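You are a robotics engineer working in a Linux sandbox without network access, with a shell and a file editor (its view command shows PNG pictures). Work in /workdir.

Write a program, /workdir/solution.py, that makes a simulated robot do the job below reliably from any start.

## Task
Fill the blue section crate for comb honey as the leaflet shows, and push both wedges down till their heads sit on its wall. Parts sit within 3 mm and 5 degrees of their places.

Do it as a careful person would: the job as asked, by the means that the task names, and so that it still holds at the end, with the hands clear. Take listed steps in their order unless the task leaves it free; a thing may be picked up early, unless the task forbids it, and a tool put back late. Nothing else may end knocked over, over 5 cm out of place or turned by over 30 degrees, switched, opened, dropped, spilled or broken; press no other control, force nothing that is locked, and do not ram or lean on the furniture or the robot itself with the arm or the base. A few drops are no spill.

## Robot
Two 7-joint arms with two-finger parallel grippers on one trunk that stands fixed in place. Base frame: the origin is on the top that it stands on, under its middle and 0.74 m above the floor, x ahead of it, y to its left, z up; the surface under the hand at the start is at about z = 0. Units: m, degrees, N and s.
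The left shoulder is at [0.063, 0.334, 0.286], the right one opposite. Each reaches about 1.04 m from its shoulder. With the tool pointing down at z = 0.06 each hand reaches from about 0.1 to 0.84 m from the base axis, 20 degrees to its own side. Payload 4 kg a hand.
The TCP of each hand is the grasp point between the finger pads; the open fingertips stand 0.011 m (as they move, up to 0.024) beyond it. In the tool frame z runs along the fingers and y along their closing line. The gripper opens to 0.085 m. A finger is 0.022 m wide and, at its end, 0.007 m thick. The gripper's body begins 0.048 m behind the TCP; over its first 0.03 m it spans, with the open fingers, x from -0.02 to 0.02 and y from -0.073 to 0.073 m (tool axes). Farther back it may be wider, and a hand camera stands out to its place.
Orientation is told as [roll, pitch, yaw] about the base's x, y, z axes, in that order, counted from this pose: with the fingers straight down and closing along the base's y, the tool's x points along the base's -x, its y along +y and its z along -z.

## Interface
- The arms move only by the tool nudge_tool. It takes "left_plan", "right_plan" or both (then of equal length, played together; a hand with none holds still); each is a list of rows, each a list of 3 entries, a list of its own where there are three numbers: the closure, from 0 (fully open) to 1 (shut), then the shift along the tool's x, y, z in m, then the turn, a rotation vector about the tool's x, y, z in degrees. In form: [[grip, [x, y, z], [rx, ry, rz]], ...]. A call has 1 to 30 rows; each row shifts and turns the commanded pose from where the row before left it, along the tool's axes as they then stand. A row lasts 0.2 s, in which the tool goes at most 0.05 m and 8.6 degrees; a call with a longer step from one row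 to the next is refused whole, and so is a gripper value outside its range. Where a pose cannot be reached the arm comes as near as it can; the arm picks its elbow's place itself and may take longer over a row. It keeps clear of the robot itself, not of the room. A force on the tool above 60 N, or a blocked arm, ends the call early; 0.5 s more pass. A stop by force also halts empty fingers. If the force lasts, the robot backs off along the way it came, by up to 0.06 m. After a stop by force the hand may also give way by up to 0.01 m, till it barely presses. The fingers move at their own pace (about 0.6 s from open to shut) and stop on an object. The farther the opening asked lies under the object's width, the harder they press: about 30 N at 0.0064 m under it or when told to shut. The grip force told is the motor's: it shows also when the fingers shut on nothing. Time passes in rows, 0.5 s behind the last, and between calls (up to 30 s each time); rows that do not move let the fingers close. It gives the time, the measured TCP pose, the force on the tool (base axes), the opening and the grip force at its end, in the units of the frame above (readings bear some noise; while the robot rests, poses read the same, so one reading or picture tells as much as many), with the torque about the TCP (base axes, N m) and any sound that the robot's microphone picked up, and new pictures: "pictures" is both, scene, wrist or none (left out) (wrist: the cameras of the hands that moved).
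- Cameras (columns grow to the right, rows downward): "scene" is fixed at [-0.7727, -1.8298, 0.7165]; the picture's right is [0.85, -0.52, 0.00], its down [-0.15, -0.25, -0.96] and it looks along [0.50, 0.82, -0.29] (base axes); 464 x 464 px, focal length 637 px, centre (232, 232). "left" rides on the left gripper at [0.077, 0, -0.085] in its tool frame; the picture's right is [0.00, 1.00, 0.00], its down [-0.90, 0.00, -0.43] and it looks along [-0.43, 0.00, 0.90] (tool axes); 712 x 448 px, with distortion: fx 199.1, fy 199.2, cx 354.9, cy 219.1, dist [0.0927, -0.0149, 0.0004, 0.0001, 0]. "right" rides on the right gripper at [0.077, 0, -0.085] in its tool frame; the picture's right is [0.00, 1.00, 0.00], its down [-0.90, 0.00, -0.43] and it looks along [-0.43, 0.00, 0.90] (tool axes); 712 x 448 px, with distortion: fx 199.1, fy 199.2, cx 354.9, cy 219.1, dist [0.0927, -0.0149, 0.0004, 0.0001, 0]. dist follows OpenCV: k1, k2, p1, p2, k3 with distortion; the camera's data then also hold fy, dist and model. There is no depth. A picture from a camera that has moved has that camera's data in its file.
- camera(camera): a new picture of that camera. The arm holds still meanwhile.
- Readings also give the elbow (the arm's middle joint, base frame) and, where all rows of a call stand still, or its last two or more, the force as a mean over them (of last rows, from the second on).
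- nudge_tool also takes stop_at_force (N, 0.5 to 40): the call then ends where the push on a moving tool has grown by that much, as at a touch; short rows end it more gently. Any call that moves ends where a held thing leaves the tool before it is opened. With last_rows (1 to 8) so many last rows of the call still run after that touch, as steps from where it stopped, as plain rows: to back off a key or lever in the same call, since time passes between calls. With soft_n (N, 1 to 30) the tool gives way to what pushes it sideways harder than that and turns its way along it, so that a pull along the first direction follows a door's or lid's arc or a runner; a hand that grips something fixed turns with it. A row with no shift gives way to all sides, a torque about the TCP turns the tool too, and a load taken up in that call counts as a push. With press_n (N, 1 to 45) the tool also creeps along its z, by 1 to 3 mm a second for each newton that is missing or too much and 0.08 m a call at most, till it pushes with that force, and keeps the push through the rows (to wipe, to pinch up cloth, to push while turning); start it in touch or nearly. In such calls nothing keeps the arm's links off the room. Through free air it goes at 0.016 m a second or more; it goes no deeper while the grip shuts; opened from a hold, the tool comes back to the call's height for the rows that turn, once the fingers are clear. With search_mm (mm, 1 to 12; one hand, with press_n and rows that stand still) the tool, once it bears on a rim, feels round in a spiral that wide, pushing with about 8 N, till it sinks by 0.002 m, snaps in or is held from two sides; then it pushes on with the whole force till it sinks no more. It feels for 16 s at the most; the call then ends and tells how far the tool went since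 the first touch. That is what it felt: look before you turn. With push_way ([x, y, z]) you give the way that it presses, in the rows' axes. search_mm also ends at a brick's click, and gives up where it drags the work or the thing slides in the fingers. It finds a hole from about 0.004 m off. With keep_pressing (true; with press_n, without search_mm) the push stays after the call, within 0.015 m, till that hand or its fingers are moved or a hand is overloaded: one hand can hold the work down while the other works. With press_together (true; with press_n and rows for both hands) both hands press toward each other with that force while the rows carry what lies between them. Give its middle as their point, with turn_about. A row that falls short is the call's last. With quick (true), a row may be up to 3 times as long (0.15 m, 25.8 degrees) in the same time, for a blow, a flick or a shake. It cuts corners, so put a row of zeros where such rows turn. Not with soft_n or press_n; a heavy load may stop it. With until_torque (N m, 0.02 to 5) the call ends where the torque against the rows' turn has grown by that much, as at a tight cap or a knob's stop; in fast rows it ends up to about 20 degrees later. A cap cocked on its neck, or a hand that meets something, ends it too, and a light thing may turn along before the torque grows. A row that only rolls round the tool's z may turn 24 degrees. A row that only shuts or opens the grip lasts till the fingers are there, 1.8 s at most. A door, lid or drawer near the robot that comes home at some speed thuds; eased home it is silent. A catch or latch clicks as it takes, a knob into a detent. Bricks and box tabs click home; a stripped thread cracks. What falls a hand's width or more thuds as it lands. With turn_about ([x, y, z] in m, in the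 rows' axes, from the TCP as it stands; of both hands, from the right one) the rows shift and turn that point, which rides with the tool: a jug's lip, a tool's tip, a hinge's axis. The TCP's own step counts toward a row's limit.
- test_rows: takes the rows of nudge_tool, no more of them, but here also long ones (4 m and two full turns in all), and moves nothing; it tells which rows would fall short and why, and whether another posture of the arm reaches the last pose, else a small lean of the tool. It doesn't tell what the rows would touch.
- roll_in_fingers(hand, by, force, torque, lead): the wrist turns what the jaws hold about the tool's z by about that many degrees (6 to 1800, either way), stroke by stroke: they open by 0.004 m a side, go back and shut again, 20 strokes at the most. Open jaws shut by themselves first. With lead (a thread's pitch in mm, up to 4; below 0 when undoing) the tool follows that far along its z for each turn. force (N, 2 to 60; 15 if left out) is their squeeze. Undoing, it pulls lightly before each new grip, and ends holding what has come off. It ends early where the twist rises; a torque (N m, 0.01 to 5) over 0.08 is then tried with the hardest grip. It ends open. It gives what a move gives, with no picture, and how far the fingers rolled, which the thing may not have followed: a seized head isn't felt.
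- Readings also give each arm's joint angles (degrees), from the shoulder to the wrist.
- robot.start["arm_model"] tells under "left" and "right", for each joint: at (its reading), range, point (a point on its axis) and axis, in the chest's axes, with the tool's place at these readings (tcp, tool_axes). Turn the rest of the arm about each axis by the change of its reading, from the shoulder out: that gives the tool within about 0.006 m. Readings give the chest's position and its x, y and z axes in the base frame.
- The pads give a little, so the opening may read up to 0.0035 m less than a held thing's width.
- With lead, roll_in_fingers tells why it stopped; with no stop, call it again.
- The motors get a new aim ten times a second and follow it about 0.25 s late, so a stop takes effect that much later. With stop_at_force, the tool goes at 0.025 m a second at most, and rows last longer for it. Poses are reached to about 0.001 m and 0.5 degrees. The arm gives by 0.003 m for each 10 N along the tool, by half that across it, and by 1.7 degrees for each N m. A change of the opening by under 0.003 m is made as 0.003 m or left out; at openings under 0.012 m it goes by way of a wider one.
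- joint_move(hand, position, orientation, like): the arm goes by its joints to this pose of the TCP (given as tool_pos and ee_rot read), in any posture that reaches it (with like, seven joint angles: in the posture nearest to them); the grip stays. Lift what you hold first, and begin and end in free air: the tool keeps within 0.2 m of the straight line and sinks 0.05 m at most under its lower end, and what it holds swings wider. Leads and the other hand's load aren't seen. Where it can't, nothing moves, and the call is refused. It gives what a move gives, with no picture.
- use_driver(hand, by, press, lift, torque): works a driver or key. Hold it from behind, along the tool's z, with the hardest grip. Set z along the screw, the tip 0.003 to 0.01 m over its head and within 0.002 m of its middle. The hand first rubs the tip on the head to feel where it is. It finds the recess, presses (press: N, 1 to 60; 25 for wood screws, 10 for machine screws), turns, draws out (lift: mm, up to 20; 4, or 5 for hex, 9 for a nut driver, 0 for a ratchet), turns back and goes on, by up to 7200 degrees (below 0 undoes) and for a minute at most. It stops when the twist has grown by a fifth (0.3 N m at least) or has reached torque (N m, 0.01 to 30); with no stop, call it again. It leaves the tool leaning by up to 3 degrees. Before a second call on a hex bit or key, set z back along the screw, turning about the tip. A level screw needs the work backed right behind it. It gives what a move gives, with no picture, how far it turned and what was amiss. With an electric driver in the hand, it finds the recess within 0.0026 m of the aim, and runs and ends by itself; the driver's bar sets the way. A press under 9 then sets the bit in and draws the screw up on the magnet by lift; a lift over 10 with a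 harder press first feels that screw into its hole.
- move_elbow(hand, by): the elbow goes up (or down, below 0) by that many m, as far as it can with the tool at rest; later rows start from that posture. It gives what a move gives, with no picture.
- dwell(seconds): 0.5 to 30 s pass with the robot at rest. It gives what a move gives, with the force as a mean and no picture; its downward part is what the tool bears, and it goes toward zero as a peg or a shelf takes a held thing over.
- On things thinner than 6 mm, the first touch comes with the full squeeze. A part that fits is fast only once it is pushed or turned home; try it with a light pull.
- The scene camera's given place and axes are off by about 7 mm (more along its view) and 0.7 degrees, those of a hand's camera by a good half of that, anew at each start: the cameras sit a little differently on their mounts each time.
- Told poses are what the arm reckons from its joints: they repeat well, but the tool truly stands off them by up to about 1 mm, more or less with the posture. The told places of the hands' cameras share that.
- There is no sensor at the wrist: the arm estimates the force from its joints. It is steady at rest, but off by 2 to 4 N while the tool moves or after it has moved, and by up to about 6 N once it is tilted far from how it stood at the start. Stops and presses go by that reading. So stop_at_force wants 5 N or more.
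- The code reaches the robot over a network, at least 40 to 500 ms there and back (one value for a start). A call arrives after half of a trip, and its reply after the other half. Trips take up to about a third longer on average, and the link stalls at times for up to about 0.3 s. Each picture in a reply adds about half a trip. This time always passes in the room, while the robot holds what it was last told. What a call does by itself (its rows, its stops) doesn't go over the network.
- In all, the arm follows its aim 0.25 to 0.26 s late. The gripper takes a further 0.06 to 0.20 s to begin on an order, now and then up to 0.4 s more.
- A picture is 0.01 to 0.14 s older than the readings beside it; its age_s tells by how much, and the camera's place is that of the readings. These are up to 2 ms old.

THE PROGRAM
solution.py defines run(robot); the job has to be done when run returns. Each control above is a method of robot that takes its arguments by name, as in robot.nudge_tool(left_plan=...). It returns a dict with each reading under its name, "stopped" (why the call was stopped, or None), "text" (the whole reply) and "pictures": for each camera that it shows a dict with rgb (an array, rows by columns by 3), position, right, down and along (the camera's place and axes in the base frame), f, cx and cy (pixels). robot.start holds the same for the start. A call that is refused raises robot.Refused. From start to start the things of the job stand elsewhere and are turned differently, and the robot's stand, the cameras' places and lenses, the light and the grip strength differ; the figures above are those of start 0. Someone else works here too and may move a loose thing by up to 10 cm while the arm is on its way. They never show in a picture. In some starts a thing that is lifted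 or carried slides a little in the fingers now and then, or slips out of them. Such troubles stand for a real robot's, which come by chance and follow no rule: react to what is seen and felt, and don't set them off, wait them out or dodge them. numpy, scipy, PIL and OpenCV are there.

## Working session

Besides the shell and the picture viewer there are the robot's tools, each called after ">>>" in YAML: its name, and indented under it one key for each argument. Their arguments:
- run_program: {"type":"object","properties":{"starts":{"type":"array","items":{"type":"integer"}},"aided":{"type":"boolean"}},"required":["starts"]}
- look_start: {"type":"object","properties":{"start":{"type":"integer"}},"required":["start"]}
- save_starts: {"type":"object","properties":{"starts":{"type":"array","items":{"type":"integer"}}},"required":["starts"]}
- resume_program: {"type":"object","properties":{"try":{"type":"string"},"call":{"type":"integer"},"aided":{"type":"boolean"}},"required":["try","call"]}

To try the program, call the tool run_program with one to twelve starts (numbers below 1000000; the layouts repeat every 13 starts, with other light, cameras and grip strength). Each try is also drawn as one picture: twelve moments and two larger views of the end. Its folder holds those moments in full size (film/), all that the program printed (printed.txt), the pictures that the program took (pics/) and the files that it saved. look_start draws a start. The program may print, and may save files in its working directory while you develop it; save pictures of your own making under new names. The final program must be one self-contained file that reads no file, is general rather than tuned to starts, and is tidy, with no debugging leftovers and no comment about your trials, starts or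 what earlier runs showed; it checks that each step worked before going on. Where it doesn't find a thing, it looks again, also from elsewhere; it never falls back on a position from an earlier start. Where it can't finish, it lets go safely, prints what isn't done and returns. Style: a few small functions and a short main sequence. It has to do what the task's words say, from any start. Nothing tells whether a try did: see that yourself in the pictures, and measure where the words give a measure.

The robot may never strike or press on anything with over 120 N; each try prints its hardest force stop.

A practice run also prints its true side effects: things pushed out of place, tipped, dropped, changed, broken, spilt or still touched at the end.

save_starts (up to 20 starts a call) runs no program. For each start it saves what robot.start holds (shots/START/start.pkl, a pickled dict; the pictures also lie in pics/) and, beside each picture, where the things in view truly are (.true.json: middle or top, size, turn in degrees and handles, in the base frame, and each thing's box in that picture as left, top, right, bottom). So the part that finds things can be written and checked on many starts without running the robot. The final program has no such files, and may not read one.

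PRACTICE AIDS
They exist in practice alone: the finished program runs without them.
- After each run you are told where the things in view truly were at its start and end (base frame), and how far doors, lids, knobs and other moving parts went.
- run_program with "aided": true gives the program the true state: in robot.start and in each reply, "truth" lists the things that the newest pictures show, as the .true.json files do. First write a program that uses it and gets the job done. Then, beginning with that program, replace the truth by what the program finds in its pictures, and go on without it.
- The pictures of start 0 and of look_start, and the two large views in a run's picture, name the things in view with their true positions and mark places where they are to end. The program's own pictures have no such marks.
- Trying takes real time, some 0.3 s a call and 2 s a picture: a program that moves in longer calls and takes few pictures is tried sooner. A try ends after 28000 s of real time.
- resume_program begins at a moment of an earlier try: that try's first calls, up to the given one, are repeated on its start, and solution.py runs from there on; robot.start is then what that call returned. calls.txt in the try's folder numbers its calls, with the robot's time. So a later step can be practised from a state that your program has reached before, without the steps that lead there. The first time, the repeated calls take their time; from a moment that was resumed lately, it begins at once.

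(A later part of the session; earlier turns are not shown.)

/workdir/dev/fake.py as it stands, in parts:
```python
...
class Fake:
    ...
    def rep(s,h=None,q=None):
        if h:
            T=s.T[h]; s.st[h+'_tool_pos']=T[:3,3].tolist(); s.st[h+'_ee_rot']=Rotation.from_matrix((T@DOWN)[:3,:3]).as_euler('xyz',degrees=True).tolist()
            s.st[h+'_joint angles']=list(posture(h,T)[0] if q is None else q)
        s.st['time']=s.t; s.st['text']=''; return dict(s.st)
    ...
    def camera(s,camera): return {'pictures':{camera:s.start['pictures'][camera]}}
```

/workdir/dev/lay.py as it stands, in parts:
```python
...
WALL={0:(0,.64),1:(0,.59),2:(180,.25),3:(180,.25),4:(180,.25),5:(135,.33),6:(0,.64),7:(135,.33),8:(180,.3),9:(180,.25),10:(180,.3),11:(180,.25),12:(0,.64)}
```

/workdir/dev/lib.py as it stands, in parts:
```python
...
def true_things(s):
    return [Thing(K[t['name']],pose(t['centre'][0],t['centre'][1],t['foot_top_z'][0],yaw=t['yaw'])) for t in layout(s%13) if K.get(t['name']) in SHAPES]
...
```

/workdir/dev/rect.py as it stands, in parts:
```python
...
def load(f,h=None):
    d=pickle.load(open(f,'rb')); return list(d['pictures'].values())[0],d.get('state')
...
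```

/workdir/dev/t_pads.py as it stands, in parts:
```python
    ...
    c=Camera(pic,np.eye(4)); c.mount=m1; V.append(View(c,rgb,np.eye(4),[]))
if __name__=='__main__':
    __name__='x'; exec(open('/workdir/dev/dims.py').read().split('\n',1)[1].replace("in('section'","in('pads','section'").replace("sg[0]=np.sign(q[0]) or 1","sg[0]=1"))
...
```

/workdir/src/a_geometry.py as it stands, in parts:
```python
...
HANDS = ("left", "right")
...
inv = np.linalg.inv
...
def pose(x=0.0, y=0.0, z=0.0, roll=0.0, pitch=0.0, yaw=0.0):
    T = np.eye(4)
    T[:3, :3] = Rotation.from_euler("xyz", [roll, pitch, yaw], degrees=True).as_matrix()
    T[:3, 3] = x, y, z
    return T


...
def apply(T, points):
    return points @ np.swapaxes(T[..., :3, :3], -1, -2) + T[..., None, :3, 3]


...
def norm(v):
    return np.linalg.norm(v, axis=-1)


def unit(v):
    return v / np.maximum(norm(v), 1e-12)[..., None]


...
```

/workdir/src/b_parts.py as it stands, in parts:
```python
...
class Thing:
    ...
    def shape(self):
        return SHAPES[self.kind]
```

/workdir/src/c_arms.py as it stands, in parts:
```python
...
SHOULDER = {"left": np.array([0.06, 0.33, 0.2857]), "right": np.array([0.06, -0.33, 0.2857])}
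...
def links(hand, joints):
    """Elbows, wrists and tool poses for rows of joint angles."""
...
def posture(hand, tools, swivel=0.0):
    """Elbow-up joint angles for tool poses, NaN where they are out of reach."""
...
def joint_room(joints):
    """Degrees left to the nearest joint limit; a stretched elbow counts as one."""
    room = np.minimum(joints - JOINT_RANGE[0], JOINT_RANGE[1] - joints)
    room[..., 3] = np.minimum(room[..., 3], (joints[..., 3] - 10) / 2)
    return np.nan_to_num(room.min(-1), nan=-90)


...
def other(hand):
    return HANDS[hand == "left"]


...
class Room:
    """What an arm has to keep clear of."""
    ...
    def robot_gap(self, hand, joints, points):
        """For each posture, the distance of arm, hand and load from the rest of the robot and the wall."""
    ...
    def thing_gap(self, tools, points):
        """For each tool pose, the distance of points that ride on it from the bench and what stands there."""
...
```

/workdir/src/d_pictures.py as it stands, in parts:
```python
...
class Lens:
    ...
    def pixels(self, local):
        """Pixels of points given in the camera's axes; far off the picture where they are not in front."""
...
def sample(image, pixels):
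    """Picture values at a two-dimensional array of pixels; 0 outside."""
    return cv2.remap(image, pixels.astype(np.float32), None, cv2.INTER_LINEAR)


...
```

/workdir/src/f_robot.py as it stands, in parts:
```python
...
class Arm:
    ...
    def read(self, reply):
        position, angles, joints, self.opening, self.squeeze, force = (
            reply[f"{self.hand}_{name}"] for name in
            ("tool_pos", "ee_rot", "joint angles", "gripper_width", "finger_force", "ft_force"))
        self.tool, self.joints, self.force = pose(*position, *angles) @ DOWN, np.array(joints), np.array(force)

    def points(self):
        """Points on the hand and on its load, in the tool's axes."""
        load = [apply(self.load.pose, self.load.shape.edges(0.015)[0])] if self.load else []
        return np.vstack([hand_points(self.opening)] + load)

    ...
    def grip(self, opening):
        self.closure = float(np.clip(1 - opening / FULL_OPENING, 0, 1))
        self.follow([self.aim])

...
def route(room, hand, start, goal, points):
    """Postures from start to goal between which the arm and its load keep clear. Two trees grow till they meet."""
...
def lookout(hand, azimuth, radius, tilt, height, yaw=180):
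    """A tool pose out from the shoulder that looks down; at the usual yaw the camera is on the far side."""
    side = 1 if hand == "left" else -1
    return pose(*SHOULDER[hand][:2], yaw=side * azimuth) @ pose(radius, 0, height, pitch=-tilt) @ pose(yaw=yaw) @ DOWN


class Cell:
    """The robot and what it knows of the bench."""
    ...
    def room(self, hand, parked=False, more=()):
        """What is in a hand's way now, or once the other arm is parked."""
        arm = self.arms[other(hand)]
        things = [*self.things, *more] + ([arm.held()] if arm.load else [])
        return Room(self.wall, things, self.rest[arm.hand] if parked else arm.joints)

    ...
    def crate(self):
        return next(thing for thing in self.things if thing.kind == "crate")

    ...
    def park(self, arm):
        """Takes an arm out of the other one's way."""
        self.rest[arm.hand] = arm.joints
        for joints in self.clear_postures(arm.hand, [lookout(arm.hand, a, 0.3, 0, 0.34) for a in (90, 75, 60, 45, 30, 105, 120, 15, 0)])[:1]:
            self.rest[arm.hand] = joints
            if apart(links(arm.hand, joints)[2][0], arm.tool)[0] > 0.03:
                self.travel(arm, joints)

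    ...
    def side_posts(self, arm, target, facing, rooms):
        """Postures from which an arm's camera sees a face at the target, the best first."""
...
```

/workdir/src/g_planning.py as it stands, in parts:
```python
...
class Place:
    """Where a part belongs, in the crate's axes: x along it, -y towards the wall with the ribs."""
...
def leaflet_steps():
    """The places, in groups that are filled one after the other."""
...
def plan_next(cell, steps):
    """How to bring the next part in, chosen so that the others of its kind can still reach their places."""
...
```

```bash
cd /workdir && cat src/h_job.py dev/hooks.py dev/build.py dev/t_plan.py dev/fake.py dev/lib.py dev/held.py dev/show.py
```

```text
# ---------------------------------------------------------------- the job

def explore(cell):
    """Looks the bench over and finds the crate and its parts."""
    for arm in sorted(cell.arms.values(), key=lambda arm: -abs(arm.tool[1, 3])):
        cell.park(arm)
        cell.views += cell.look(arm)
    cell.wall = find_wall(cell.views)
    grid = plane(0.05, 0.01)
    blue = sum(ndimage.gaussian_filter(sample(view.maps["blue"], view.project(grid)), 5) for view in cell.views)
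    centre = grid.reshape(-1, 3)[(blue * (cell.wall[2] - grid[..., :2] @ cell.wall[:2] > LEAFLET_FOOT)).argmax(), :2]
    cell.views += cell.survey(centre, 0.48, 7)
    for arm in cell.arms.values():
        calibrate(arm.camera, cell.views)
    cell.wall = find_wall(cell.views)
    views = [view for view in cell.views if view.camera is not cell.scene_camera]
    for kind, count in (("crate", 1), ("section", 4), ("follower", 1), ("separator", 1), ("wedge rack", 1)):
        found = find(views, kind, count, cell.things, cell.wall, centre, 0.55, TURNED_MOUNT)
        if len(found) < count:
            raise Trouble(f"can't find the {kind}")
        cell.things += found
        centre = cell.crate.pose[:2, 3]
        fit(views, dict.fromkeys(cell.things, STANDING), (), TURNED_MOUNT, BLURS[1:])
    cell.things += wedges_in(cell.things[-1], views, cell.things[:-1])


def locate(cell, views, thing):
    """Corrects the pose of a standing thing, and of what is packed in it."""
    before, others = thing.pose, [t for t in cell.things if t is not thing] + [a.held() for a in cell.arms.values() if a.load]
    thing.pose = aligned(before, UP, before[:3, 3])
    if examine(views, {thing: STANDING}, others, OTHER_ARM)[0] < SEEN:
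        thing.pose = before
        raise Trouble(f"the {thing.kind} isn't where it was")
    for part in cell.packed if thing.kind == "crate" else ():
        part.pose = thing.pose @ inv(before) @ part.pose


def locate_load(cell, views, arm):
    """Corrects how the load sits in the fingers. Only a second view, from the side, shows how it has slid."""
    square = aligned(arm.load.pose, np.array([0.0, 1.0, 0.0]), np.zeros(3))
    square[1, 3] = 0
    closing, loose = np.abs(square[1, :3]), 1 if len(views) > 1 else 0.05
    play = slack(*(0.6 + 8 * loose * (1 - closing)), *(0.4 + 5 * loose * closing))
    others, pads, tried = [t for t in cell.things if t is not cell.crate], pose(z=0.012), []
    for turned in (0, 8, -8, 20, -20, 35, -35):
        held = Thing(arm.load.kind, arm.tool @ pads @ pose(pitch=turned) @ inv(pads) @ square)
        crate = Thing("crate", cell.crate.pose)
        tried.append((examine(views, {held: play, crate: STANDING}, others, OTHER_ARM)[0], held.pose @ inv(crate.pose), held, crate))
        if tried[-1][0] > 0.6:
            break
    share, _, held, crate = max(tried, key=lambda entry: entry[0])
    if share < SEEN:
        raise Trouble(f"lost sight of the {held.kind} in the hand")
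    arm.load.pose = inv(arm.tool) @ cell.crate.pose @ inv(crate.pose) @ held.pose


def pick(cell, plan):
    arm, part, width = cell.arms[plan.hand], plan.part, plan.grasp.width
    cell.park(cell.arms[other(plan.hand)])
    arm.grip(width + GAPE)
    cell.travel(arm, plan.over_part)
    for height in (0.03, 0):
        locate(cell, cell.look(arm), part)
        if not arm.feel([raised(part.pose @ plan.grasp.pose, height)]):
            raise Trouble(f"the hand met something at the {part.kind}")
    arm.grip(width - 0.008)
    if abs(arm.opening - width) > 0.004:
        raise Trouble(f"the grip missed the {part.kind}")
    cell.things.remove(part)
    arm.load = Thing(part.kind, inv(arm.tool) @ part.pose)
    if not arm.feel([raised(arm.tool, 0.06)]):
        raise Trouble(f"the {part.kind} is stuck")
    arm.move(raised(arm.aim, LIFT - 0.06))


def post_watcher(cell, arm, tools):
    """Brings the free hand to where it sees the load from the side, while the arm passes these tool poses."""
    watcher = cell.arms[other(arm.hand)]
    watcher.grip(FULL_OPENING)
    now = cell.room(watcher.hand)
    low = posture(arm.hand, tools[-1])[0]
    rooms = [now] + ([Room(now.wall, now.things, low)] if np.isfinite(low).all() else [])
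    target = apply(tools[1] @ arm.load.pose, arm.load.shape.middle[None])[0]
    for joints in islice(cell.side_posts(watcher, target, arm.tool[:3, 1], rooms), 3):
        try:
            cell.travel(watcher, joints)
            return [watcher]
        except Trouble:
            continue
    return []


def insert(cell, plan, beside):
    arm = cell.arms[plan.hand]
    cell.travel(arm, plan.over_place)
    planned = plan.place.tools(plan.flip @ plan.grasp.pose, beside)
    eyes = [arm] + post_watcher(cell, arm, [cell.crate.pose @ leg[-1] for leg in planned])
    for leg in planned:
        views = cell.look(*eyes)
        locate(cell, views, cell.crate)
        locate_load(cell, views, arm)
        if not arm.feel([cell.crate.pose @ T @ inv(plan.grasp.pose) @ inv(arm.load.pose) for T in leg], 0.004):
            if leg is not planned[-1]:
                raise Trouble(f"the {plan.part.kind} met something")
    views = cell.look(*eyes)
    locate(cell, views, cell.crate)
    locate_load(cell, views, arm)
    arm.grip(plan.grasp.width + RELEASE)
    along = arm.held().pose[:3, 2]
    plan.part.pose, arm.load = cell.crate.pose @ plan.place.pose @ plan.flip, None
    cell.things.append(plan.part)
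    cell.packed.append(plan.part)
    plan.place.part = plan.part
    arm.feel([pose(*0.03 * along) @ arm.tool])
    arm.move(raised(arm.aim, 0.05))
    inspect(cell, eyes)


def inspect(cell, eyes):
    examine(cell.look(*eyes), {cell.crate: STANDING, **dict.fromkeys(cell.packed, LEANING)}, [t for t in cell.things if t is not cell.crate and t not in cell.packed], OTHER_ARM)


def press(cell, place):
    hand, above, touch = plan_press(cell, place)
    arm = cell.arms[hand]
    cell.park(cell.arms[other(hand)])
    arm.grip(0)
    cell.travel(arm, above)
    locate(cell, cell.look(arm), cell.crate)
    arm.feel([raised(cell.crate.pose @ touch, 0.035)])
    arm.feel([raised(cell.crate.pose @ touch, -0.008)], 0.003, 25)
    arm.move(raised(cell.crate.pose @ touch, 0.08))
    inspect(cell, [arm])


def run(robot):
    cell, steps = Cell(robot), leaflet_steps()
    try:
        explore(cell)
        for group in steps:
            for count in range(len(group)):
                plan = plan_next(cell, steps)
                pick(cell, plan)
                insert(cell, plan, beside=count > 0)
        for place in steps[-1]:
            press(cell, place)
    except Trouble as trouble:
        print("Not done:", trouble)

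# ================================================================ dev hooks
import pickle as _pk, time as _tm, sys as _sys
np.set_printoptions(precision=3, suppress=True, linewidth=200, legacy='1.25')
_N=[0]; _T0=_tm.time(); _LAST={'t':0,'calls':0}; _LOG=open('log.txt','w')
def log(*a): print(f"[{_LAST['t']:.0f}]",*a,file=_LOG,flush=True)
def _md(v): return ' '.join(f'{x:.1f}' for x in np.r_[v[:3]*1000,np.degrees(v[3:])])
def _wrap(owner,name):
    def deco(f):
        if owner is None: old=globals()[name]; globals()[name]=lambda *a,**k:f(old,*a,**k)
        else: old=getattr(owner,name); setattr(owner,name,lambda *a,**k:f(old,*a,**k))
    return deco
@_wrap(Cell,'view')
def _(old,self,name,picture):
    v=old(self,name,picture); v.n=_N[0]; _N[0]+=1; _LAST['cell']=self
    arms={h:dict(tool=a.tool,joints=a.joints,opening=a.opening,mount=a.camera.mount,load=a.load and (a.load.kind,a.load.pose)) for h,a in self.arms.items()}
    _pk.dump(dict(name=name,picture=picture,arms=arms,things=[(t.kind,t.pose) for t in self.things],wall=getattr(self,'wall',None),truth=_LAST.get('truth'),t=_LAST['t']),open(f'v{v.n:03d}.pkl','wb'))
    return v
@_wrap(Cell,'look')
def _(old,self,*arm):
    class R:
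        def __getattr__(s,n): return getattr(robot,n)
        def camera(s,**k):
            r=robot.camera(**k); _LAST['truth']=r.get('truth'); return r
    robot=self.robot; self.robot=R()
    try: return old(self,*arm)
    finally: self.robot=robot
@_wrap(Arm,'read')
def _(old,self,reply):
    old(self,reply); _LAST['t']=reply['time']
    if reply['stopped']: log('  STOP',self.hand,reply['stopped'],'tool',self.tool[:3,3],'F',self.force,'w',self.opening)
    for l in reply['text'].split('\n'):
        if any(k in l for k in('sound','thud','click','short','slip','left the')): log('  TEXT',l[:200])
@_wrap(Cell,'travel')
def _(old,self,arm,goal):
    old(self,arm,goal); log('  travel',arm.hand,goal.round(),'off',(arm.joints-goal).round())
@_wrap(Arm,'swing')
def _(old,self,j):
    log('  swing',self.hand,self.joints.round(),'->',j.round()); old(self,j)
@_wrap(Arm,'reaches')
def _(old,self,poses):
    r=old(self,poses)
    if not r: log('  unreachable:',self.robot.test_rows(**self.plan(poses[::-(len(poses) // 30 + 1)][::-1]))['text'][:300])
    return r
@_wrap(Arm,'feel')
def _(old,self,goal,*a,**k):
    r=old(self,goal,*a,**k); log('  feel',r,'off',_md(between(goal[-1],self.tool)),'F',self.force); return r
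@_wrap(Arm,'grip')
def _(old,self,w):
    old(self,w); log(f'  grip {w*1000:.1f} -> {self.opening*1000:.1f} {self.squeeze}N')
@_wrap(None,'examine')
def _(old,views,slacks,*a,**k):
    before={t:t.pose for t in slacks}; r=old(views,slacks,*a,**k); cell=_LAST['cell']
    if len(views)<=2:
        crate=next((t for t in slacks if t.kind=='crate'),None)
        log(f'  v{views[0].n}{"+"*(len(views)-1)}',' | '.join(f"{t.kind[:3]} {s:.2f} "+(f"at {_md(between(crate.pose,t.pose@pose(yaw=180*((inv(crate.pose)@t.pose)[0,0]<0))))} " if crate and t is not crate else '')+(f"moved {_md(between(before[t],t.pose))}" if len(slacks)==1 or (len(slacks)==2 and t is not crate) else '') for t,s in zip(slacks,r)))
    return r
@_wrap(None,'plan_next')
def _(old,*a,**k):
    p=old(*a,**k); log('PLAN',p.place.name,p.place.pose[:2,3],p.hand,f'effort {p.effort:.1f} part',p.part.pose[:3,3],'grasp',p.grasp.pose[:3,3],'z',p.grasp.pose[:3,2],'x',p.grasp.pose[:3,0],'real',round(_tm.time()-_T0)); return p
@_wrap(Trouble,'__init__')
def _(old,self,*a):
    old(self,*a); log('TROUBLE',*a)
import glob,sys
s=''.join(open(f).read().rstrip('\n')+'\n\n' for f in sorted(glob.glob('/workdir/src/*.py'))).rstrip('\n')+'\n'
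for f in sys.argv[1:]: s+=open('/workdir/dev/'+f+'.py').read()
open('/workdir/solution.py','w').write(s); compile(s,'s','exec'); print(len(s.split('\n')),'lines')
exec(open('/workdir/dev/lib.py').read()); exec(open('/workdir/dev/fake.py').read())
import time
from multiprocessing import Pool
cv2.setNumThreads(1)
def one(s):
    st=pickle.load(open(f'/workdir/shots/{s}/start.pkl','rb')); cell=Cell(Fake(st)); t0=time.time()
    a,c=WALL[s%13]; cell.wall=np.array([np.cos(np.radians(a)),np.sin(np.radians(a)),c])
    for h in sorted(HANDS,key=lambda h:-abs(cell.arms[h].tool[1,3])): cell.park(cell.arms[h])
    cell.things=true_things(s); steps=leaflet_steps(); out=[]
    try:
        for _ in range(8):
            p=plan_next(cell,steps); arm=cell.arms[p.hand]
            tool=p.grasp.pose; tilt=np.degrees(np.arccos(-tool[2,2]))
            out.append(f"{p.hand[0]}{p.effort:.0f}/{tilt:.0f}")
            cell.park(cell.arms[other(p.hand)]); arm.grip(p.grasp.width+GAPE); cell.travel(arm,p.over_part)
            cell.things.remove(p.part); arm.load=Thing(p.part.kind,inv(p.grasp.pose)); cell.travel(arm,p.over_place)
            tl=[cell.crate.pose@leg[-1] for leg in p.place.tools(p.flip@p.grasp.pose)]; w=post_watcher(cell,arm,tl)
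            d=(w[0].tool@w[0].camera.mount)[:3,3]-tl[1][:3,3] if w else None
            out[-1]+=f"[{norm(d)*100:.0f},{abs(unit(d)@tl[1][:3,1]):.1f}]" if w else '[-]'; arm.load=None
            p.part.pose=cell.crate.pose@p.place.pose@p.flip; p.place.part=p.part; cell.packed.append(p.part); cell.things.append(p.part)
        for w in steps[-1]:
            h,q,T=plan_press(cell,w); out.append(f"P{h[0]}{np.degrees(np.arccos(-T[2,2].round(6))):.0f}")
    except Trouble as e: out.append(str(e))
    return f"{s%13} "+' '.join(out)+f' {time.time()-t0:.0f}s sim {cell.robot.t:.0f}'
with Pool(2) as p:
    for l in p.map(one,[0,1,2,3,4,5,6,20,8,9,10,11,12]): print(l)
# kinematic stand-in for the robot, for offline checks of the planner
class Fake:
    class Refused(Exception): pass
    def __init__(s,start):
        s.start=start; s.st=dict(start); s.t=0
        s.T={h:pose(*start[h+'_tool_pos'],*start[h+'_ee_rot'])@DOWN for h in HANDS}
    def rep(s,h=None,q=None):
        if h:
            T=s.T[h]; s.st[h+'_tool_pos']=T[:3,3].tolist(); s.st[h+'_ee_rot']=Rotation.from_matrix((T@DOWN)[:3,:3]).as_euler('xyz',degrees=True).tolist()
            s.st[h+'_joint angles']=list(posture(h,T)[0] if q is None else q)
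        s.st['time']=s.t; s.st['text']=''; return dict(s.st)
    def nudge_tool(s,**k):
        h='left' if 'left_plan' in k else 'right'; rows=k[h+'_plan']; assert 1<=len(rows)<=30
        for g,d,r in rows:
            assert norm(d)<=0.05 and norm(r)<=8.6,(d,r)
            s.T[h]=s.T[h]@twist(np.r_[d,np.radians(r)]); s.st[h+'_gripper_width']=0.085*(1-g); s.t+=0.2
        s.t+=0.7
        return s.rep(h)
    def test_rows(s,**k): return {'text':''}
    def joint_move(s,hand,position,orientation,like):
        s.T[hand]=pose(*position,*orientation)@DOWN; s.t+=4; return s.rep(hand,like)
    def dwell(s,seconds): s.t+=seconds; return s.rep()
    def camera(s,camera): return {'pictures':{camera:s.start['pictures'][camera]}}
import glob,pickle,sys,json
sys.path.insert(0,'/workdir/dev')
for f in sorted(glob.glob('/workdir/src/*.py')): exec(compile(open(f).read(),f,'exec'))
from lay import layout,WALL
np.set_printoptions(precision=3,suppress=True,linewidth=200)
from types import SimpleNamespace as NS
K={'section crate':'crate','honey section':'section','slotted separator':'separator','follower board':'follower','wedge':'wedge','wedge rack':'wedge rack','board rack':'board rack'}
def true_things(s):
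    return [Thing(K[t['name']],pose(t['centre'][0],t['centre'][1],t['foot_top_z'][0],yaw=t['yaw'])) for t in layout(s%13) if K.get(t['name']) in SHAPES]
def load_run(run,which=None,told=False):
    """views of a run, rebuilt offline"""
    fs=sorted(glob.glob(f'/workdir/runs/{run}/v*.pkl')); cams={}; views=[]
    for i,f in enumerate(fs):
        if i>2 and which is not None and i not in which: continue
        d=pickle.load(open(f,'rb')); n=d['name']
        if n not in cams: cams[n]=Camera(d['picture'],np.eye(4) if n=='scene' else d['arms'][n]['tool'])
        if which is not None and i not in which: continue
        c=NS(arms={h:NS(camera=cams.get(h),**a) for h,a in d['arms'].items()},scene_camera=cams.get('scene'))
        v=Cell.view(c,n,d['picture']); v.d=d; v.n=i; v.name=n
        if told and n!='scene': v.carrier=told_frame(d['picture'])@inv(cams[n].mount)
        views.append(v)
    return views
def draw(view,things,scale=2,others=(),box=None):
    im=cv2.resize(view.rgb[...,::-1].astype(np.uint8),None,fx=scale,fy=scale,interpolation=cv2.INTER_CUBIC)
    for t in things:
        tr=Trace(view,t,[*things,*others],2)
        if not tr.count: continue
        sure=tr.pull(np.zeros(12),0.5)[1]/tr.weight
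        for p,s in zip((tr.pixels+0.5)*scale-0.5,sure): cv2.circle(im,tuple(int(round(x)) for x in p),0 if scale<3 else 1,(0,255,0) if s>0.5 else (255,0,255),-1)
    return im[::-1,::-1].copy() if view.camera.lens.size[0]>500 else im
def tile(ims,cols,out='/tmp/m.png'):
    H=max(i.shape[0] for i in ims);W=max(i.shape[1] for i in ims)
    ims=[np.pad(i,((0,H-i.shape[0]),(0,W-i.shape[1]),(0,0))) for i in ims]
    while len(ims)%cols: ims.append(ims[0]*0)
    cv2.imwrite(out,np.vstack([np.hstack(ims[i:i+cols]) for i in range(0,len(ims),cols)]).astype(np.uint8))
def mmdeg(v): return np.r_[v[:3]*1000,np.degrees(v[3:])].round(2)
SURVEYS=sorted((g.split('/')[-1] for g in glob.glob('/workdir/runs/009_*')+glob.glob('/workdir/runs/010_*')),key=lambda r:int(r.split('start')[1])%13)
def start_of(run): return int(run.split('start')[1])
def load_view(run,n):
    """one view with the state it was taken in -> view, things, held"""
    import os
    run=glob.glob(f'/workdir/runs/{run}*')[0] if '/' not in run and not os.path.isdir(f'/workdir/runs/{run}') else f'/workdir/runs/{run}'
    d=pickle.load(open(f'{run}/v{n:03d}.pkl','rb')); name=d['name']; a=d['arms'][name]
    cam=Camera(d['picture'],a['tool']); cam.mount=a['mount']
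    c=NS(arms={h:NS(camera=cam,**x) for h,x in d['arms'].items()})
    v=Cell.view(c,name,d['picture']); v.d=d; v.n=n; v.name=name
    things=[Thing(k,p) for k,p in d['things']]
    return v,things,a['load'] and Thing(a['load'][0],a['tool']@a['load'][1])
# held.py run : true pose of the held part in the tool's axes against what the program believed (before each look)
exec(open('/workdir/dev/lib.py').read())
for run in sys.argv[1:]:
  for f in sorted(glob.glob(f'/workdir/runs/{run}/v*.pkl')):
    d=pickle.load(open(f,'rb'))
    for h,a in d['arms'].items():
        if not a['load'] or not d['truth']: continue
        kind,L=a['load']; W=a['tool']@L; mid=apply(W,SHAPES[kind].middle[None])[0]
        tr=d['truth']; tr=tr['things'] if isinstance(tr,dict) else tr
        ts=[t for t in tr if K.get(t['name'])==kind]
        if not ts: continue
        t=min(ts,key=lambda t:norm(t['centre']-mid))
        print(f[-8:-4],kind[:3],'true-believed (part axes)',((t['centre']-mid)@W[:3,:3]*1000).round(1),'true in tool',(apply(inv(a['tool']),np.array([t['centre']]))[0]*1000).round(1),'tilt',t.get('tilt'),'believed',np.degrees(np.arccos(W[2,2])).round(1),{k:v for k,v in t.items() if k not in('name','centre','size','yaw','tilt','box')})
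# show.py scale cols run:n ...   (state as before the look)
exec(open('/workdir/dev/lib.py').read())
ims=[]
for a in sys.argv[3:]:
    run,ns=a.split(':')
    for n in ns.split(','):
        v,th,held=load_view(run,int(n)); k=float(sys.argv[1])
        im=draw(v,th+([held] if held else []),k); im=im[:,int(130*k):-int(130*k)].copy(); cv2.putText(im,f'{run}:{n}',(3,14),0,0.5,(255,255,255),1); ims.append(im)
tile(ims,int(sys.argv[2]))
```

```bash
cd /workdir && ls runs | tail -20 && ls runs/011_start9 | head -40 && cat runs/011_start9/log.txt | head -80; cat dev/lay.py
```

```text
003_start12
005_start5
006_start5
007_start3
009_start0
009_start1
009_start2
009_start5
010_start10
010_start11
010_start12
010_start20
010_start3
010_start4
010_start6
010_start8
010_start9
011_start2
011_start5
011_start9
calls.txt
film
film.png
log.txt
pics
printed.txt
solution.py
v000.pkl
v001.pkl
v002.pkl
v003.pkl
v004.pkl
v005.pkl
v006.pkl
v007.pkl
v008.pkl
v009.pkl
v010.pkl
v011.pkl
v012.pkl
v013.pkl
v014.pkl
v015.pkl
v016.pkl
v017.pkl
v018.pkl
v019.pkl
v020.pkl
v021.pkl
v022.pkl
v023.pkl
v024.pkl
v025.pkl
v026.pkl
v027.pkl
v028.pkl
v029.pkl
v030.pkl
v031.pkl
[4]   travel right [-90.  -1.  -0. 102.  -0.  80.  -0.] off [28. -1. 27.  1.  1. -0. -1.]
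[14]   travel left [-90.  -1.  -0. 102.  -0.  80.   0.] off [49. -2. 47.  1.  3.  0. -3.]
[22]   travel left [60. 21. -0. 86.  0. 73.  0.] off [-14.   2. -21.  -1.   8.   1.  -7.]
[26]   travel left [90. 21. -0. 86.  0. 73.  0.] off [-21.   3. -31.  -1.  13.   2. -12.]
[34]   travel left [-90.  -1.  -0. 102.  -0.  80.   0.] off [48. -2. 46.  1.  2.  0. -2.]
[36]   travel right [-60.   1.   0. 111.  -0.  68.  -0.] off [13. -0. 13.  0. -0. -0.  1.]
[39]   travel right [-30.   1.  -0. 111.   0.  68.  -0.] off [-1. -0. -1.  0. -0. -0.  0.]
[43]   travel right [  0.   1.  -0. 111.  -0.  68.  -0.] off [-15.   0. -15.  -0.   0.  -0.  -0.]
[46]   travel right [ 30.   1.   0. 111.  -0.  68.  -0.] off [-29.   1. -30.  -1.   1.   0.  -1.]
[49]   travel right [ 60.   1.  -0. 111.   0.  68.  -0.] off [-49.   2. -51.  -1.   3.  -0.  -3.]
[56]   travel right [-90.  -1.  -0. 102.  -0.  80.  -0.] off [28. -1. 28.  1.  1.  0. -1.]
[56] PLAN the separator [0.    0.011] left effort 3.4 part [ 0.168 -0.041  0.01 ] grasp [0.06 0.   0.08] z [ 0.  0. -1.] x [-1.  0.  0.] real 56
[67]   grip 14.0 -> 14.1 0.0N
[73]   travel left [ 70.  11.   0. 116.   0.  53.  23.] off [-28.   3. -33.  -1.   9.   1. -10.]
[74]   v12 sep 0.83 moved 0.4 -0.3 0.0 0.0 0.0 -0.0
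[79]   feel True off 0.7 0.1 -0.2 0.1 -0.2 0.2 F [0.8 0.4 1.9]
[80]   v13 sep 0.83 moved -0.5 -0.0 0.0 0.0 0.0 0.0
[82]   feel True off 0.3 -0.1 -0.3 0.1 -0.1 0.2 F [0.9 1.1 2.7]
[84]   v14 sep 0.82 moved 0.4 -0.1 -0.0 -0.0 0.0 0.0
[88]   settle off -0.4 -0.2 -0.1 0.1 -0.1 0.2 bias -0.9 0.2 0.5 -0.0 0.1 0.2 4.0s
[89]   grip -5.0 -> 3.0 20.1N
[92]   feel True off 0.1 -0.2 0.2 0.1 -0.2 0.0 F [2.6 1.6 1.4]
[97]   travel left [ 68.  56.   0.  37.   0.  86. 105.] off [-10.   4. -38.  -1.  32.   3. -12.]
[98]   v15 cra 0.82 moved 1.0 0.0 0.6 -0.0 -0.0 -0.1 | sep 0.78 at 0.0 10.7 107.5 -0.1 -1.4 0.2 moved -0.0 -0.1 -1.8 0.1 1.1 0.1
[99]   feel True off -0.9 -0.2 -0.2 -0.1 0.2 -0.3 F [ 3.4  0.4 -0.3]
[101]   v16 cra 0.83 moved -0.3 0.0 0.1 0.0 0.0 -0.0 | sep 0.73 at -0.3 11.3 109.4 -0.2 -0.5 0.2 moved 0.0 -0.1 -0.7 0.0 0.3 0.1
[103]   feel True off 0.1 -0.6 1.0 -0.2 -0.3 -0.2 F [0.8 1.8 1. ]
[104]   v17 cra 0.82 moved 0.3 0.0 -0.2 -0.0 -0.0 0.0 | sep 0.73 at -0.4 11.6 74.0 -0.0 0.5 0.3 moved 0.0 -0.1 -4.7 0.0 -0.4 0.1
[108]   settle off 0.1 0.3 0.7 0.1 -0.6 -0.3 bias 0.8 0.5 0.1 0.1 -0.3 -0.0 4.1s
[110]   v18 cra 0.82 moved -0.1 0.0 -0.1 0.0 -0.0 0.1 | sep 0.73 at -0.2 11.2 77.6 0.2 0.5 0.3 moved 0.0 -0.1 -0.8 0.0 0.1 0.1
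[113]   feel True off -0.2 0.1 0.2 0.0 -0.4 -0.1 F [2.2 2.7 1.3]
[114]   v19 cra 0.83 moved -0.2 -0.2 -0.1 -0.0 0.0 -0.0 | sep 0.79 at -0.2 10.8 60.1 -0.0 0.0 0.1 moved 0.0 -0.1 0.0 0.0 -0.1 0.1
[116]   feel True off 0.0 -0.2 0.5 -0.0 -0.0 -0.1 F [1.4 2.6 0.6]
[118]   v20 cra 0.84 moved 0.1 0.3 0.3 -0.0 0.0 -0.0 | sep 0.78 at -0.1 11.0 30.3 -0.0 -0.2 0.1 moved 0.0 -0.1 0.2 0.0 0.2 0.1
[120]   feel True off 0.3 0.1 -0.0 -0.0 0.6 -0.1 F [2.7 1.8 5.1]
[121]   v21 cra 0.83 moved 0.1 -0.0 -0.3 -0.0 -0.0 -0.0 | sep 0.78 at 1.2 10.9 17.0 -0.0 -1.2 0.1 moved -0.0 -0.1 2.1 0.0 0.8 0.1
[123]   grip 8.0 -> 8.1 0.0N
[125]   feel True off 0.4 -0.8 -0.7 -0.2 0.1 -0.1 F [2.8 1.  0.2]
[127]   v22 cra 0.83 moved -0.0 0.3 0.3 0.1 -0.0 -0.0 | sep 0.81 at 0.0 10.6 13.4 -0.2 -0.0 -0.1 moved 0.0 0.1 0.3 0.1 0.0 -0.1
[127] PLAN a section of the back row [0.054 0.037] right effort 7.8 part [ 0.069 -0.461 -0.   ] grasp [-0.036  0.     0.114] z [ 0.5    0.    -0.866] x [-0.866  0.    -0.5  ] real 141
[142]   travel left [-90.  -1.  -0. 102.  -0.  80.   0.] off [28. -1. 28.  1.  1.  0. -1.]
[144]   grip 59.0 -> 59.2 0.0N
[146]   travel right [-115.    8.   -0.  124.  -10.   77.  -16.] off [34.  1. 39.  1. -3.  1.  7.]
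[147]   v23 sec 0.82 moved 0.4 -0.9 -0.5 0.0 -0.1 0.1
[152]   feel True off 0.1 0.9 0.1 0.0 0.2 0.0 F [-0.6  0.3  0.9]
[153]   v24 sec 0.82 moved 0.9 0.3 0.5 -0.0 0.2 -0.1
[155]   feel True off -0.0 0.8 0.5 -0.1 -0.2 -0.0 F [ 0.6 -0.7  1.1]
[156]   v25 sec 0.82 moved -0.1 -0.0 -0.4 0.0 -0.2 0.0
[161]   settle off -0.2 0.0 -0.4 -0.0 0.3 -0.0 bias 0.2 -1.6 -0.5 0.1 -0.1 0.2 4.1s
[162]   grip 40.0 -> 48.1 24.2N
[165]   feel True off 0.2 1.3 0.0 -0.0 -0.2 -0.3 F [-1.3  1.5 -0.2]
[172]   travel right [  4.  11.   0. 116.   1.  83.   2.] off [-19.   1. -23.  -0.   3.   0.  -5.]
[173]   v26 cra 0.83 moved -1.5 -0.3 0.2 -0.0 0.1 -0.1 | sec 0.77 at 52.7 39.8 123.5 0.1 1.3 -0.1 moved 0.0 0.4 -0.2 -0.0 0.9 -0.1
[175]   feel True off -0.6 -1.0 1.0 -0.1 0.1 0.1 F [-1.3  0.3 -2. ]
[176]   v27 cra 0.83 moved 0.0 0.0 0.3 -0.0 0.0 0.1 | sec 0.78 at 51.6 39.4 123.9 0.2 0.3 -0.2 moved -0.1 0.5 -0.0 0.0 0.1 -0.2
[179]   feel True off -0.8 -1.1 1.0 -0.3 0.2 -0.2 F [-1.5  2.  -1.7]
[180]   v28 cra 0.84 moved -0.1 -0.2 -0.2 -0.0 0.0 -0.0 | sec 0.78 at 51.6 39.6 82.2 0.3 0.0 0.2 moved -0.2 0.5 0.4 0.1 -0.2 -0.2
[184]   settle off 0.2 -0.3 -0.8 0.0 -0.1 -0.4 bias 0.5 0.5 -0.8 0.1 -0.1 -0.1 4.1s
[185]   v29 cra 0.84 moved 0.1 0.2 -0.2 -0.0 0.1 0.1 | sec 0.78 at 49.6 39.3 83.0 -0.3 1.2 0.2 moved -0.9 0.5 0.2 -0.0 1.3 -0.3
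[187]   feel True off -0.2 -0.5 0.6 0.0 -0.1 -0.1 F [-0.9  2.  -1.9]
[188]   v30 cra 0.84 moved 0.1 -0.0 0.0 -0.0 -0.0 -0.1 | sec 0.76 at 51.4 35.5 79.7 -0.0 0.5 0.2 moved -0.4 0.4 0.0 0.0 0.5 -0.2
[192]   feel True off -1.0 -1.0 0.8 -0.1 0.2 -0.1 F [-0.2  2.8  1.2]
[194]   v31 cra 0.82 moved -0.1 -0.2 -0.2 0.0 -0.0 0.1 | sec 0.69 at 49.4 35.1 15.3 0.1 -1.9 0.5 moved -2.8 -0.4 6.2 0.1 -2.0 0.3
[196]   STOP right stopped in row 3 (right hand): the force on the tool changed by as much as was asked; the commanded pose now lies on the row's line, as far along as the tool got tool [ 0.233 -0.319  0.118] F [-0.8  1.7  2.1] w 0.0481
[196]   feel False off -0.2 -2.2 -6.1 -0.3 -0.7 -0.4 F [-0.8  1.7  2.1]
[196] TROUBLE the section met something
import json,glob,numpy as np
def layout(k):
    seen=[]
    for d in glob.glob('/workdir/shots/*'):
        if int(d.split('/')[-1])%13!=k: continue
        for t in json.load(open(d+'/pics/000_scene.true.json'))['things']:
            if 'size' in t and not any(s['name']==t['name'] and np.linalg.norm(np.subtract(s['centre'],t['centre']))<0.02 for s in seen): seen.append(t)
    return seen
WALL={0:(0,.64),1:(0,.59),2:(180,.25),3:(180,.25),4:(180,.25),5:(135,.33),6:(0,.64),7:(135,.33),8:(180,.3),9:(180,.25),10:(180,.3),11:(180,.25),12:(0,.64)}
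```

View /workdir/start0/pics/000_scene.png

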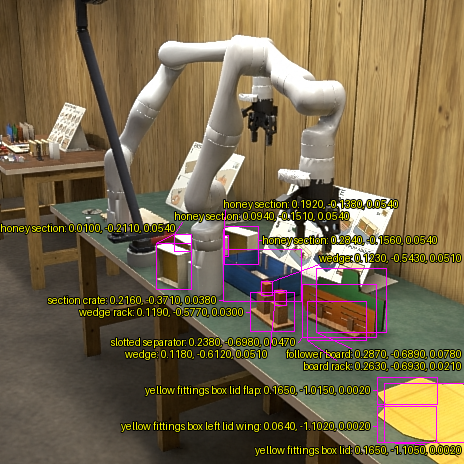

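```bash
cd /workdir && cat > dev/t_post.py <<'EOF'
exec(open('/workdir/dev/lib.py').read()); exec(open('/workdir/dev/fake.py').read())
import time
from multiprocessing import Pool
cv2.setNumThreads(1)
def one(s):
    st=pickle.load(open(f'/workdir/shots/{s}/start.pkl','rb')); cell=Cell(Fake(st)); t0=time.time()
    a,c=WALL[s%13]; cell.wall=np.array([np.cos(np.radians(a)),np.sin(np.radians(a)),c])
    for h in sorted(HANDS,key=lambda h:-abs(cell.arms[h].tool[1,3])): cell.park(cell.arms[h])
    cell.things=true_things(s); steps=leaflet_steps(); out=[]
    C=cell.crate.pose
    out.append(f"L{s%13} wall {a},{c} crate {C[:2,3]} yaw {np.degrees(np.arctan2(C[1,0],C[0,0])):.0f} dist L {norm(C[:2,3]-SHOULDER['left'][:2]):.2f} R {norm(C[:2,3]-SHOULDER['right'][:2]):.2f}")
    cases=[]
    for _ in range(8):
        p=plan_next(cell,steps); arm=cell.arms[p.hand]
        cell.things.remove(p.part)
        cases.append(dict(s=s,wall=cell.wall,things=[(t.kind,t.pose) for t in cell.things],hand=p.hand,kind=p.part.kind,grasp=p.grasp.pose,width=p.grasp.width,flip=p.flip,place=p.place.pose,over=p.over_place,over_part=p.over_part,part=p.part.pose,rest=dict(cell.rest)))
        out.append(f"{p.hand[0]}{p.effort:.0f}/{np.degrees(np.arccos(-p.grasp.pose[2,2])):.0f}")
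        p.part.pose=cell.crate.pose@p.place.pose@p.flip; p.place.part=p.part; cell.packed.append(p.part); cell.things.append(p.part)
    return ' '.join(out),cases
with Pool(2) as p:
    R=p.map(one,[0,1,2,3,4,5,6,20,8,9,10,11,12])
for l,c in R: print(l)
pickle.dump([c for l,cs in R for c in cs],open('/workdir/dev/cases.pkl','wb'))
EOF
time OMP_NUM_THREADS=1 python dev/t_post.py
```

```text
L0 wall 0,0.64 crate [ 0.216 -0.371] yaw 90 dist L 0.72 R 0.16 r9/20 r13/20 l9/20 r5/0 l4/10 r3/0 r7/20 r4/0
L1 wall 0,0.59 crate [0.162 0.058] yaw -90 dist L 0.29 R 0.40 l5/0 l15/40 l12/30 l10/20 r3/0 l0/0 l8/0 l3/0
L2 wall 180,0.25 crate [0.215 0.462] yaw 91 dist L 0.20 R 0.81 l5/10 l8/30 l2/10 r5/30 l3/0 l2/0 l2/10 l0/0
L3 wall 180,0.25 crate [ 0.201 -0.294] yaw 88 dist L 0.64 R 0.15 l5/0 r15/40 r8/30 r8/10 r4/20 l2/10 r3/10 l0/0
L4 wall 180,0.25 crate [ 0.207 -0.338] yaw 93 dist L 0.68 R 0.15 l7/0 r10/30 r7/30 r5/20 l3/10 l2/10 r3/10 l0/0
L5 wall 135,0.33 crate [0.587 0.178] yaw 44 dist L 0.55 R 0.73 l3/0 l0/0 l0/0 l3/0 l2/0 l0/0 l0/0 l0/0
L6 wall 0,0.64 crate [0.267 0.078] yaw 112 dist L 0.33 R 0.46 l3/0 r6/0 r2/0 r6/10 l4/0 r0/0 l5/0 l5/0
L7 wall 135,0.33 crate [0.451 0.285] yaw -119 dist L 0.39 R 0.73 l3/0 r5/30 l0/0 l3/0 l3/0 l1/0 l3/10 l1/0
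L8 wall 180,0.3 crate [0.167 0.547] yaw 86 dist L 0.24 R 0.88 l3/0 l11/20 l5/20 r7/30 l3/0 l1/0 l2/10 l0/0
L9 wall 180,0.25 crate [ 0.248 -0.282] yaw -173 dist L 0.64 R 0.19 l3/0 r8/30 r3/10 r6/20 r4/10 l1/0 l4/30 l1/0
L10 wall 180,0.3 crate [0.197 0.516] yaw 176 dist L 0.23 R 0.86 l4/10 l7/30 l5/20 l12/20 l3/0 l1/0 l1/0 l1/0
L11 wall 180,0.25 crate [0.223 0.246] yaw 87 dist L 0.18 R 0.60 l8/20 r7/20 r1/10 r4/0 r2/0 l3/0 l2/10 l1/0
L12 wall 0,0.64 crate [ 0.275 -0.481] yaw -177 dist L 0.84 R 0.26 r3/0 r5/30 r4/20 r10/30 r6/20 r2/0 r5/20 r1/0
real	2m3.284s
user	3m54.573s
sys	0m0.883s
```

```bash
cd /workdir && cat > dev/t_post2.py <<'EOF'
exec(open('/workdir/dev/lib.py').read()); exec(open('/workdir/dev/fake.py').read())
import time, collections
cases=pickle.load(open('/workdir/dev/cases.pkl','rb'))
def setup(c):
    st=pickle.load(open(f"/workdir/shots/{c['s']}/start.pkl",'rb'))
    global find_wall
    find_wall=lambda v:c['wall']
    cell=Cell(Fake(st)); cell.things=[Thing(*t) for t in c['things']]; cell.rest=c['rest']
    arm=cell.arms[c['hand']]; w=cell.arms[other(c['hand'])]
    for a,q in((arm,c['over']),(w,c['rest'][w.hand])):
        T=links(a.hand,q)[2][0]; cell.robot.T[a.hand]=T; a.read(cell.robot.rep(a.hand,q)); a.aim=a.tool
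    arm.grip(c['width']); arm.joints=c['over']; arm.load=Thing(c['kind'],inv(c['grasp']))
    tl=[cell.crate.pose@leg[-1] for leg in Place('',c['kind'],c['place']).tools(c['flip']@c['grasp'])]
    return cell,arm,w,tl
if __name__=='__main__':
  for c in cases[::3]:
    cell,arm,w,tools=setup(c)
    now=cell.room(w.hand); low=posture(arm.hand,tools[-1])[0]; rooms=[now,Room(now.wall,now.things,low)]
    target=apply(tools[1]@arm.load.pose,arm.load.shape.middle[None])[0]; facing=arm.tool[:3,1]
    ranges = range(-135, 166, 15), np.arange(0.2, 0.95, 0.1), (0, 25, 50, 70), (0.2, 0.3), (0, 90, 180, 270)
    T = np.array([lookout(w.hand, *values) for values in product(*ranges)])
    joints, frames = posture(w.hand, T), T @ w.camera.mount
    sight = frames[:, :3, 3] - target
    distance, spread = norm(sight), target + 0.07 * np.vstack([np.eye(3), -np.eye(3)])
    free = sample(w.free, w.camera.lens.pixels(apply(inv(frames), spread))).mean(1)
    worth = np.nan_to_num(free ** 3 * np.abs(unit(sight) @ facing) / np.maximum(distance, 0.25) * (joint_room(joints) > 8))
    why=collections.Counter()
    for i in np.argsort(-worth)[:(worth > 0.5).sum()]:
        ray = apply(inv(T[i]), target + np.linspace(0.1, distance[i], 25)[:, None] * unit(sight[i]))
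        r=rooms[0]
        why['robot' if r.robot_gap(w.hand,joints[i],w.points())[0]<0.045 else 'thing' if r.thing_gap(T[i],w.points())[0]<0.045 else 'rayrobot' if r.robot_gap(w.hand,joints[i],ray)[0]<0.015 else 'raything' if r.thing_gap(T[i],ray)[0]<0.015 else 'ok']+=1
    print(c['s']%13,c['kind'],c['hand'],f'max worth {worth.max():.1f}',dict(why))
EOF
time OMP_NUM_THREADS=1 python dev/t_post2.py
```

```text
0 separator right max worth 2.3 {'robot': 33, 'ok': 24, 'thing': 1}
0 section right max worth 2.5 {'robot': 32, 'ok': 11, 'raything': 2}
0 wedge right max worth 2.4 {'robot': 37, 'rayrobot': 6, 'ok': 8}
1 section left max worth 2.5 {'robot': 84, 'ok': 2, 'rayrobot': 2}
1 section right max worth 3.0 {'robot': 81, 'ok': 9, 'rayrobot': 1}
1 wedge left max worth 2.5 {'robot': 72, 'rayrobot': 11, 'ok': 13}
2 section left max worth 1.5 {'robot': 28, 'ok': 7, 'raything': 3, 'rayrobot': 1}
2 follower left max worth 2.0 {'robot': 23, 'ok': 14}
3 separator left max worth 2.9 {'robot': 69, 'ok': 30, 'rayrobot': 5, 'thing': 2}
3 section right max worth 2.4 {'robot': 34, 'ok': 14, 'thing': 1, 'raything': 4, 'rayrobot': 1}
3 wedge right max worth 3.0 {'robot': 24, 'ok': 32, 'rayrobot': 8}
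4 section right max worth 2.0 {'robot': 60, 'ok': 4, 'rayrobot': 1}
4 section left max worth 2.1 {'robot': 54, 'rayrobot': 5, 'ok': 8, 'raything': 1, 'thing': 1}
4 wedge left max worth 2.2 {'robot': 73, 'ok': 8, 'rayrobot': 3}
5 section left max worth 2.4 {'robot': 31, 'rayrobot': 2, 'ok': 14, 'raything': 1}
5 follower left max worth 2.0 {'robot': 22, 'ok': 14}
6 separator left max worth 2.9 {'robot': 71, 'rayrobot': 21, 'ok': 6, 'thing': 1}
6 section right max worth 2.4 {'robot': 64, 'ok': 17, 'raything': 6}
6 wedge left max worth 2.9 {'robot': 62, 'rayrobot': 14, 'ok': 19, 'thing': 1}
7 section right max worth 2.9 {'thing': 6, 'robot': 71, 'ok': 11, 'rayrobot': 1, 'raything': 2}
7 section left max worth 2.0 {'ok': 17, 'robot': 18, 'raything': 3, 'rayrobot': 1}
7 wedge left max worth 3.1 {'robot': 29, 'ok': 24, 'rayrobot': 11}
8 section left max worth 2.2 {'ok': 10, 'robot': 25, 'raything': 3, 'rayrobot': 1}
8 follower left max worth 2.5 {'robot': 24, 'ok': 9, 'rayrobot': 1}
9 separator left max worth 2.5 {'robot': 86, 'rayrobot': 10, 'ok': 17}
9 section right max worth 2.6 {'thing': 2, 'robot': 40, 'rayrobot': 6, 'ok': 15, 'raything': 1}
9 wedge left max worth 2.8 {'robot': 61, 'rayrobot': 16, 'ok': 13, 'thing': 1}
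10 section left max worth 3.1 {'robot': 47, 'ok': 17, 'rayrobot': 13}
10 section left max worth 3.3 {'robot': 37, 'ok': 38, 'rayrobot': 1}
10 wedge left max worth 2.2 {'robot': 28, 'ok': 9}
11 section right max worth 2.0 {'robot': 70, 'rayrobot': 3, 'ok': 5}
11 follower left max worth 2.2 {'robot': 39, 'ok': 16}
12 separator right max worth 3.0 {'robot': 32, 'ok': 29, 'rayrobot': 8}
12 section right max worth 2.7 {'robot': 31, 'ok': 26, 'rayrobot': 5}
12 wedge right max worth 2.5 {'robot': 31, 'ok': 16}
real	0m17.225s
user	0m16.035s
sys	0m0.958s
```

```bash
cd /workdir && cat > dev/t_post3.py <<'EOF'
__name__='x'; exec(open('/workdir/dev/t_post2.py').read())
for c in cases[::3]:
    cell,arm,w,tools=setup(c); t0=time.time()
    now=cell.room(w.hand); low=posture(arm.hand,tools[-1])[0]; rooms=[now,Room(now.wall,now.things,low)]
    target=apply(tools[1]@arm.load.pose,arm.load.shape.middle[None])[0]; facing=arm.tool[:3,1]
    ps=list(islice(cell.side_posts(w,target,facing,rooms),3)); res=[]
    for q in ps:
        d=(links(w.hand,q)[2][0]@w.camera.mount)[:3,3]-target
        try: r=len(route(now,w.hand,w.joints,q,w.points()))
        except Trouble as e: r='X'
        res.append(f"{r}:{norm(d):.2f},{abs(unit(d)@facing):.1f},z{unit(d)[2]:.1f}")
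    print(c['s']%13,c['kind'],c['hand'],res,f'{time.time()-t0:.1f}')
EOF
time OMP_NUM_THREADS=1 python dev/t_post3.py
```

```text
0 separator right ['4:0.35,0.6,z0.8', '3:0.37,0.5,z0.8', '3:0.41,0.5,z0.6'] 3.4
0 section right ['3:0.35,0.5,z0.4', '2:0.44,0.4,z0.3', '2:0.69,0.4,z0.3'] 0.2
0 wedge right [] 0.1
1 section left [] 0.3
1 section right [] 0.1
1 wedge left [] 0.1
2 section left ['2:0.42,0.6,z0.6', '2:0.52,0.4,z0.4'] 0.1
2 follower left ['2:0.38,0.4,z0.3', '2:0.42,0.4,z0.5', '2:0.51,0.4,z0.4'] 0.2
3 separator left ['2:0.38,0.7,z0.7', '2:0.36,0.6,z0.7', '2:0.36,0.7,z0.7'] 0.1
3 section right ['2:0.28,0.5,z0.5', '2:0.35,0.6,z0.8', '2:0.32,0.5,z0.8'] 0.1
3 wedge right ['2:0.39,0.8,z0.4', '2:0.64,0.8,z0.4'] 0.2
4 section right [] 0.1
4 section left ['2:0.52,0.7,z0.5', '2:0.45,0.5,z0.5', '2:0.49,0.6,z0.5'] 0.1
4 wedge left [] 0.1
5 section left [] 0.1
5 follower left ['2:0.41,0.3,z0.3', '2:0.32,0.4,z0.4'] 0.1
6 separator left [] 0.1
6 section right ['3:0.35,0.7,z0.7', '2:0.32,0.6,z0.9', '2:0.27,0.5,z0.9'] 0.2
6 wedge left [] 0.1
7 section right ['2:0.35,0.6,z0.7', '2:0.29,0.5,z0.8', '2:0.37,0.6,z0.7'] 0.1
7 section left ['2:0.41,0.6,z0.5', '2:0.41,0.4,z0.5', '2:0.33,0.3,z0.6'] 0.2
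7 wedge left [] 0.1
8 section left ['2:0.24,0.5,z0.7', '2:0.37,0.5,z0.7', '2:0.37,0.5,z0.6'] 0.1
8 follower left ['2:0.35,0.3,z0.6', '2:0.52,0.4,z0.4', '2:0.47,0.3,z0.6'] 0.1
9 separator left ['2:0.35,0.7,z0.8', '2:0.57,0.9,z0.5', '2:0.58,0.7,z0.5'] 0.1
9 section right ['2:0.42,0.7,z0.6', '2:0.34,0.6,z0.7', '2:0.49,0.8,z0.5'] 0.2
9 wedge left ['2:0.42,0.6,z0.6', '2:0.45,0.5,z0.6', '2:0.38,0.7,z0.7'] 0.1
10 section left ['2:0.37,0.9,z0.4', '2:0.35,0.8,z0.6', '2:0.42,0.8,z0.6'] 0.1
10 section left [] 0.2
10 wedge left ['2:0.48,0.5,z0.5', '2:0.48,0.4,z0.5'] 0.1
11 section right ['2:0.43,0.6,z0.6', '2:0.47,0.5,z0.5'] 0.1
11 follower left ['2:0.51,0.4,z0.4'] 0.1
12 separator right ['3:0.34,0.9,z0.5', '2:0.43,0.9,z0.4', '3:0.42,0.9,z0.4'] 0.2
12 section right ['3:0.36,0.8,z0.4', '2:0.38,0.9,z0.4', '2:0.47,0.9,z0.3'] 0.2
12 wedge right ['3:0.39,0.5,z0.7', '3:0.44,0.5,z0.6', '3:0.44,0.5,z0.5'] 0.8
real	0m20.637s
user	0m19.715s
sys	0m0.919s
```

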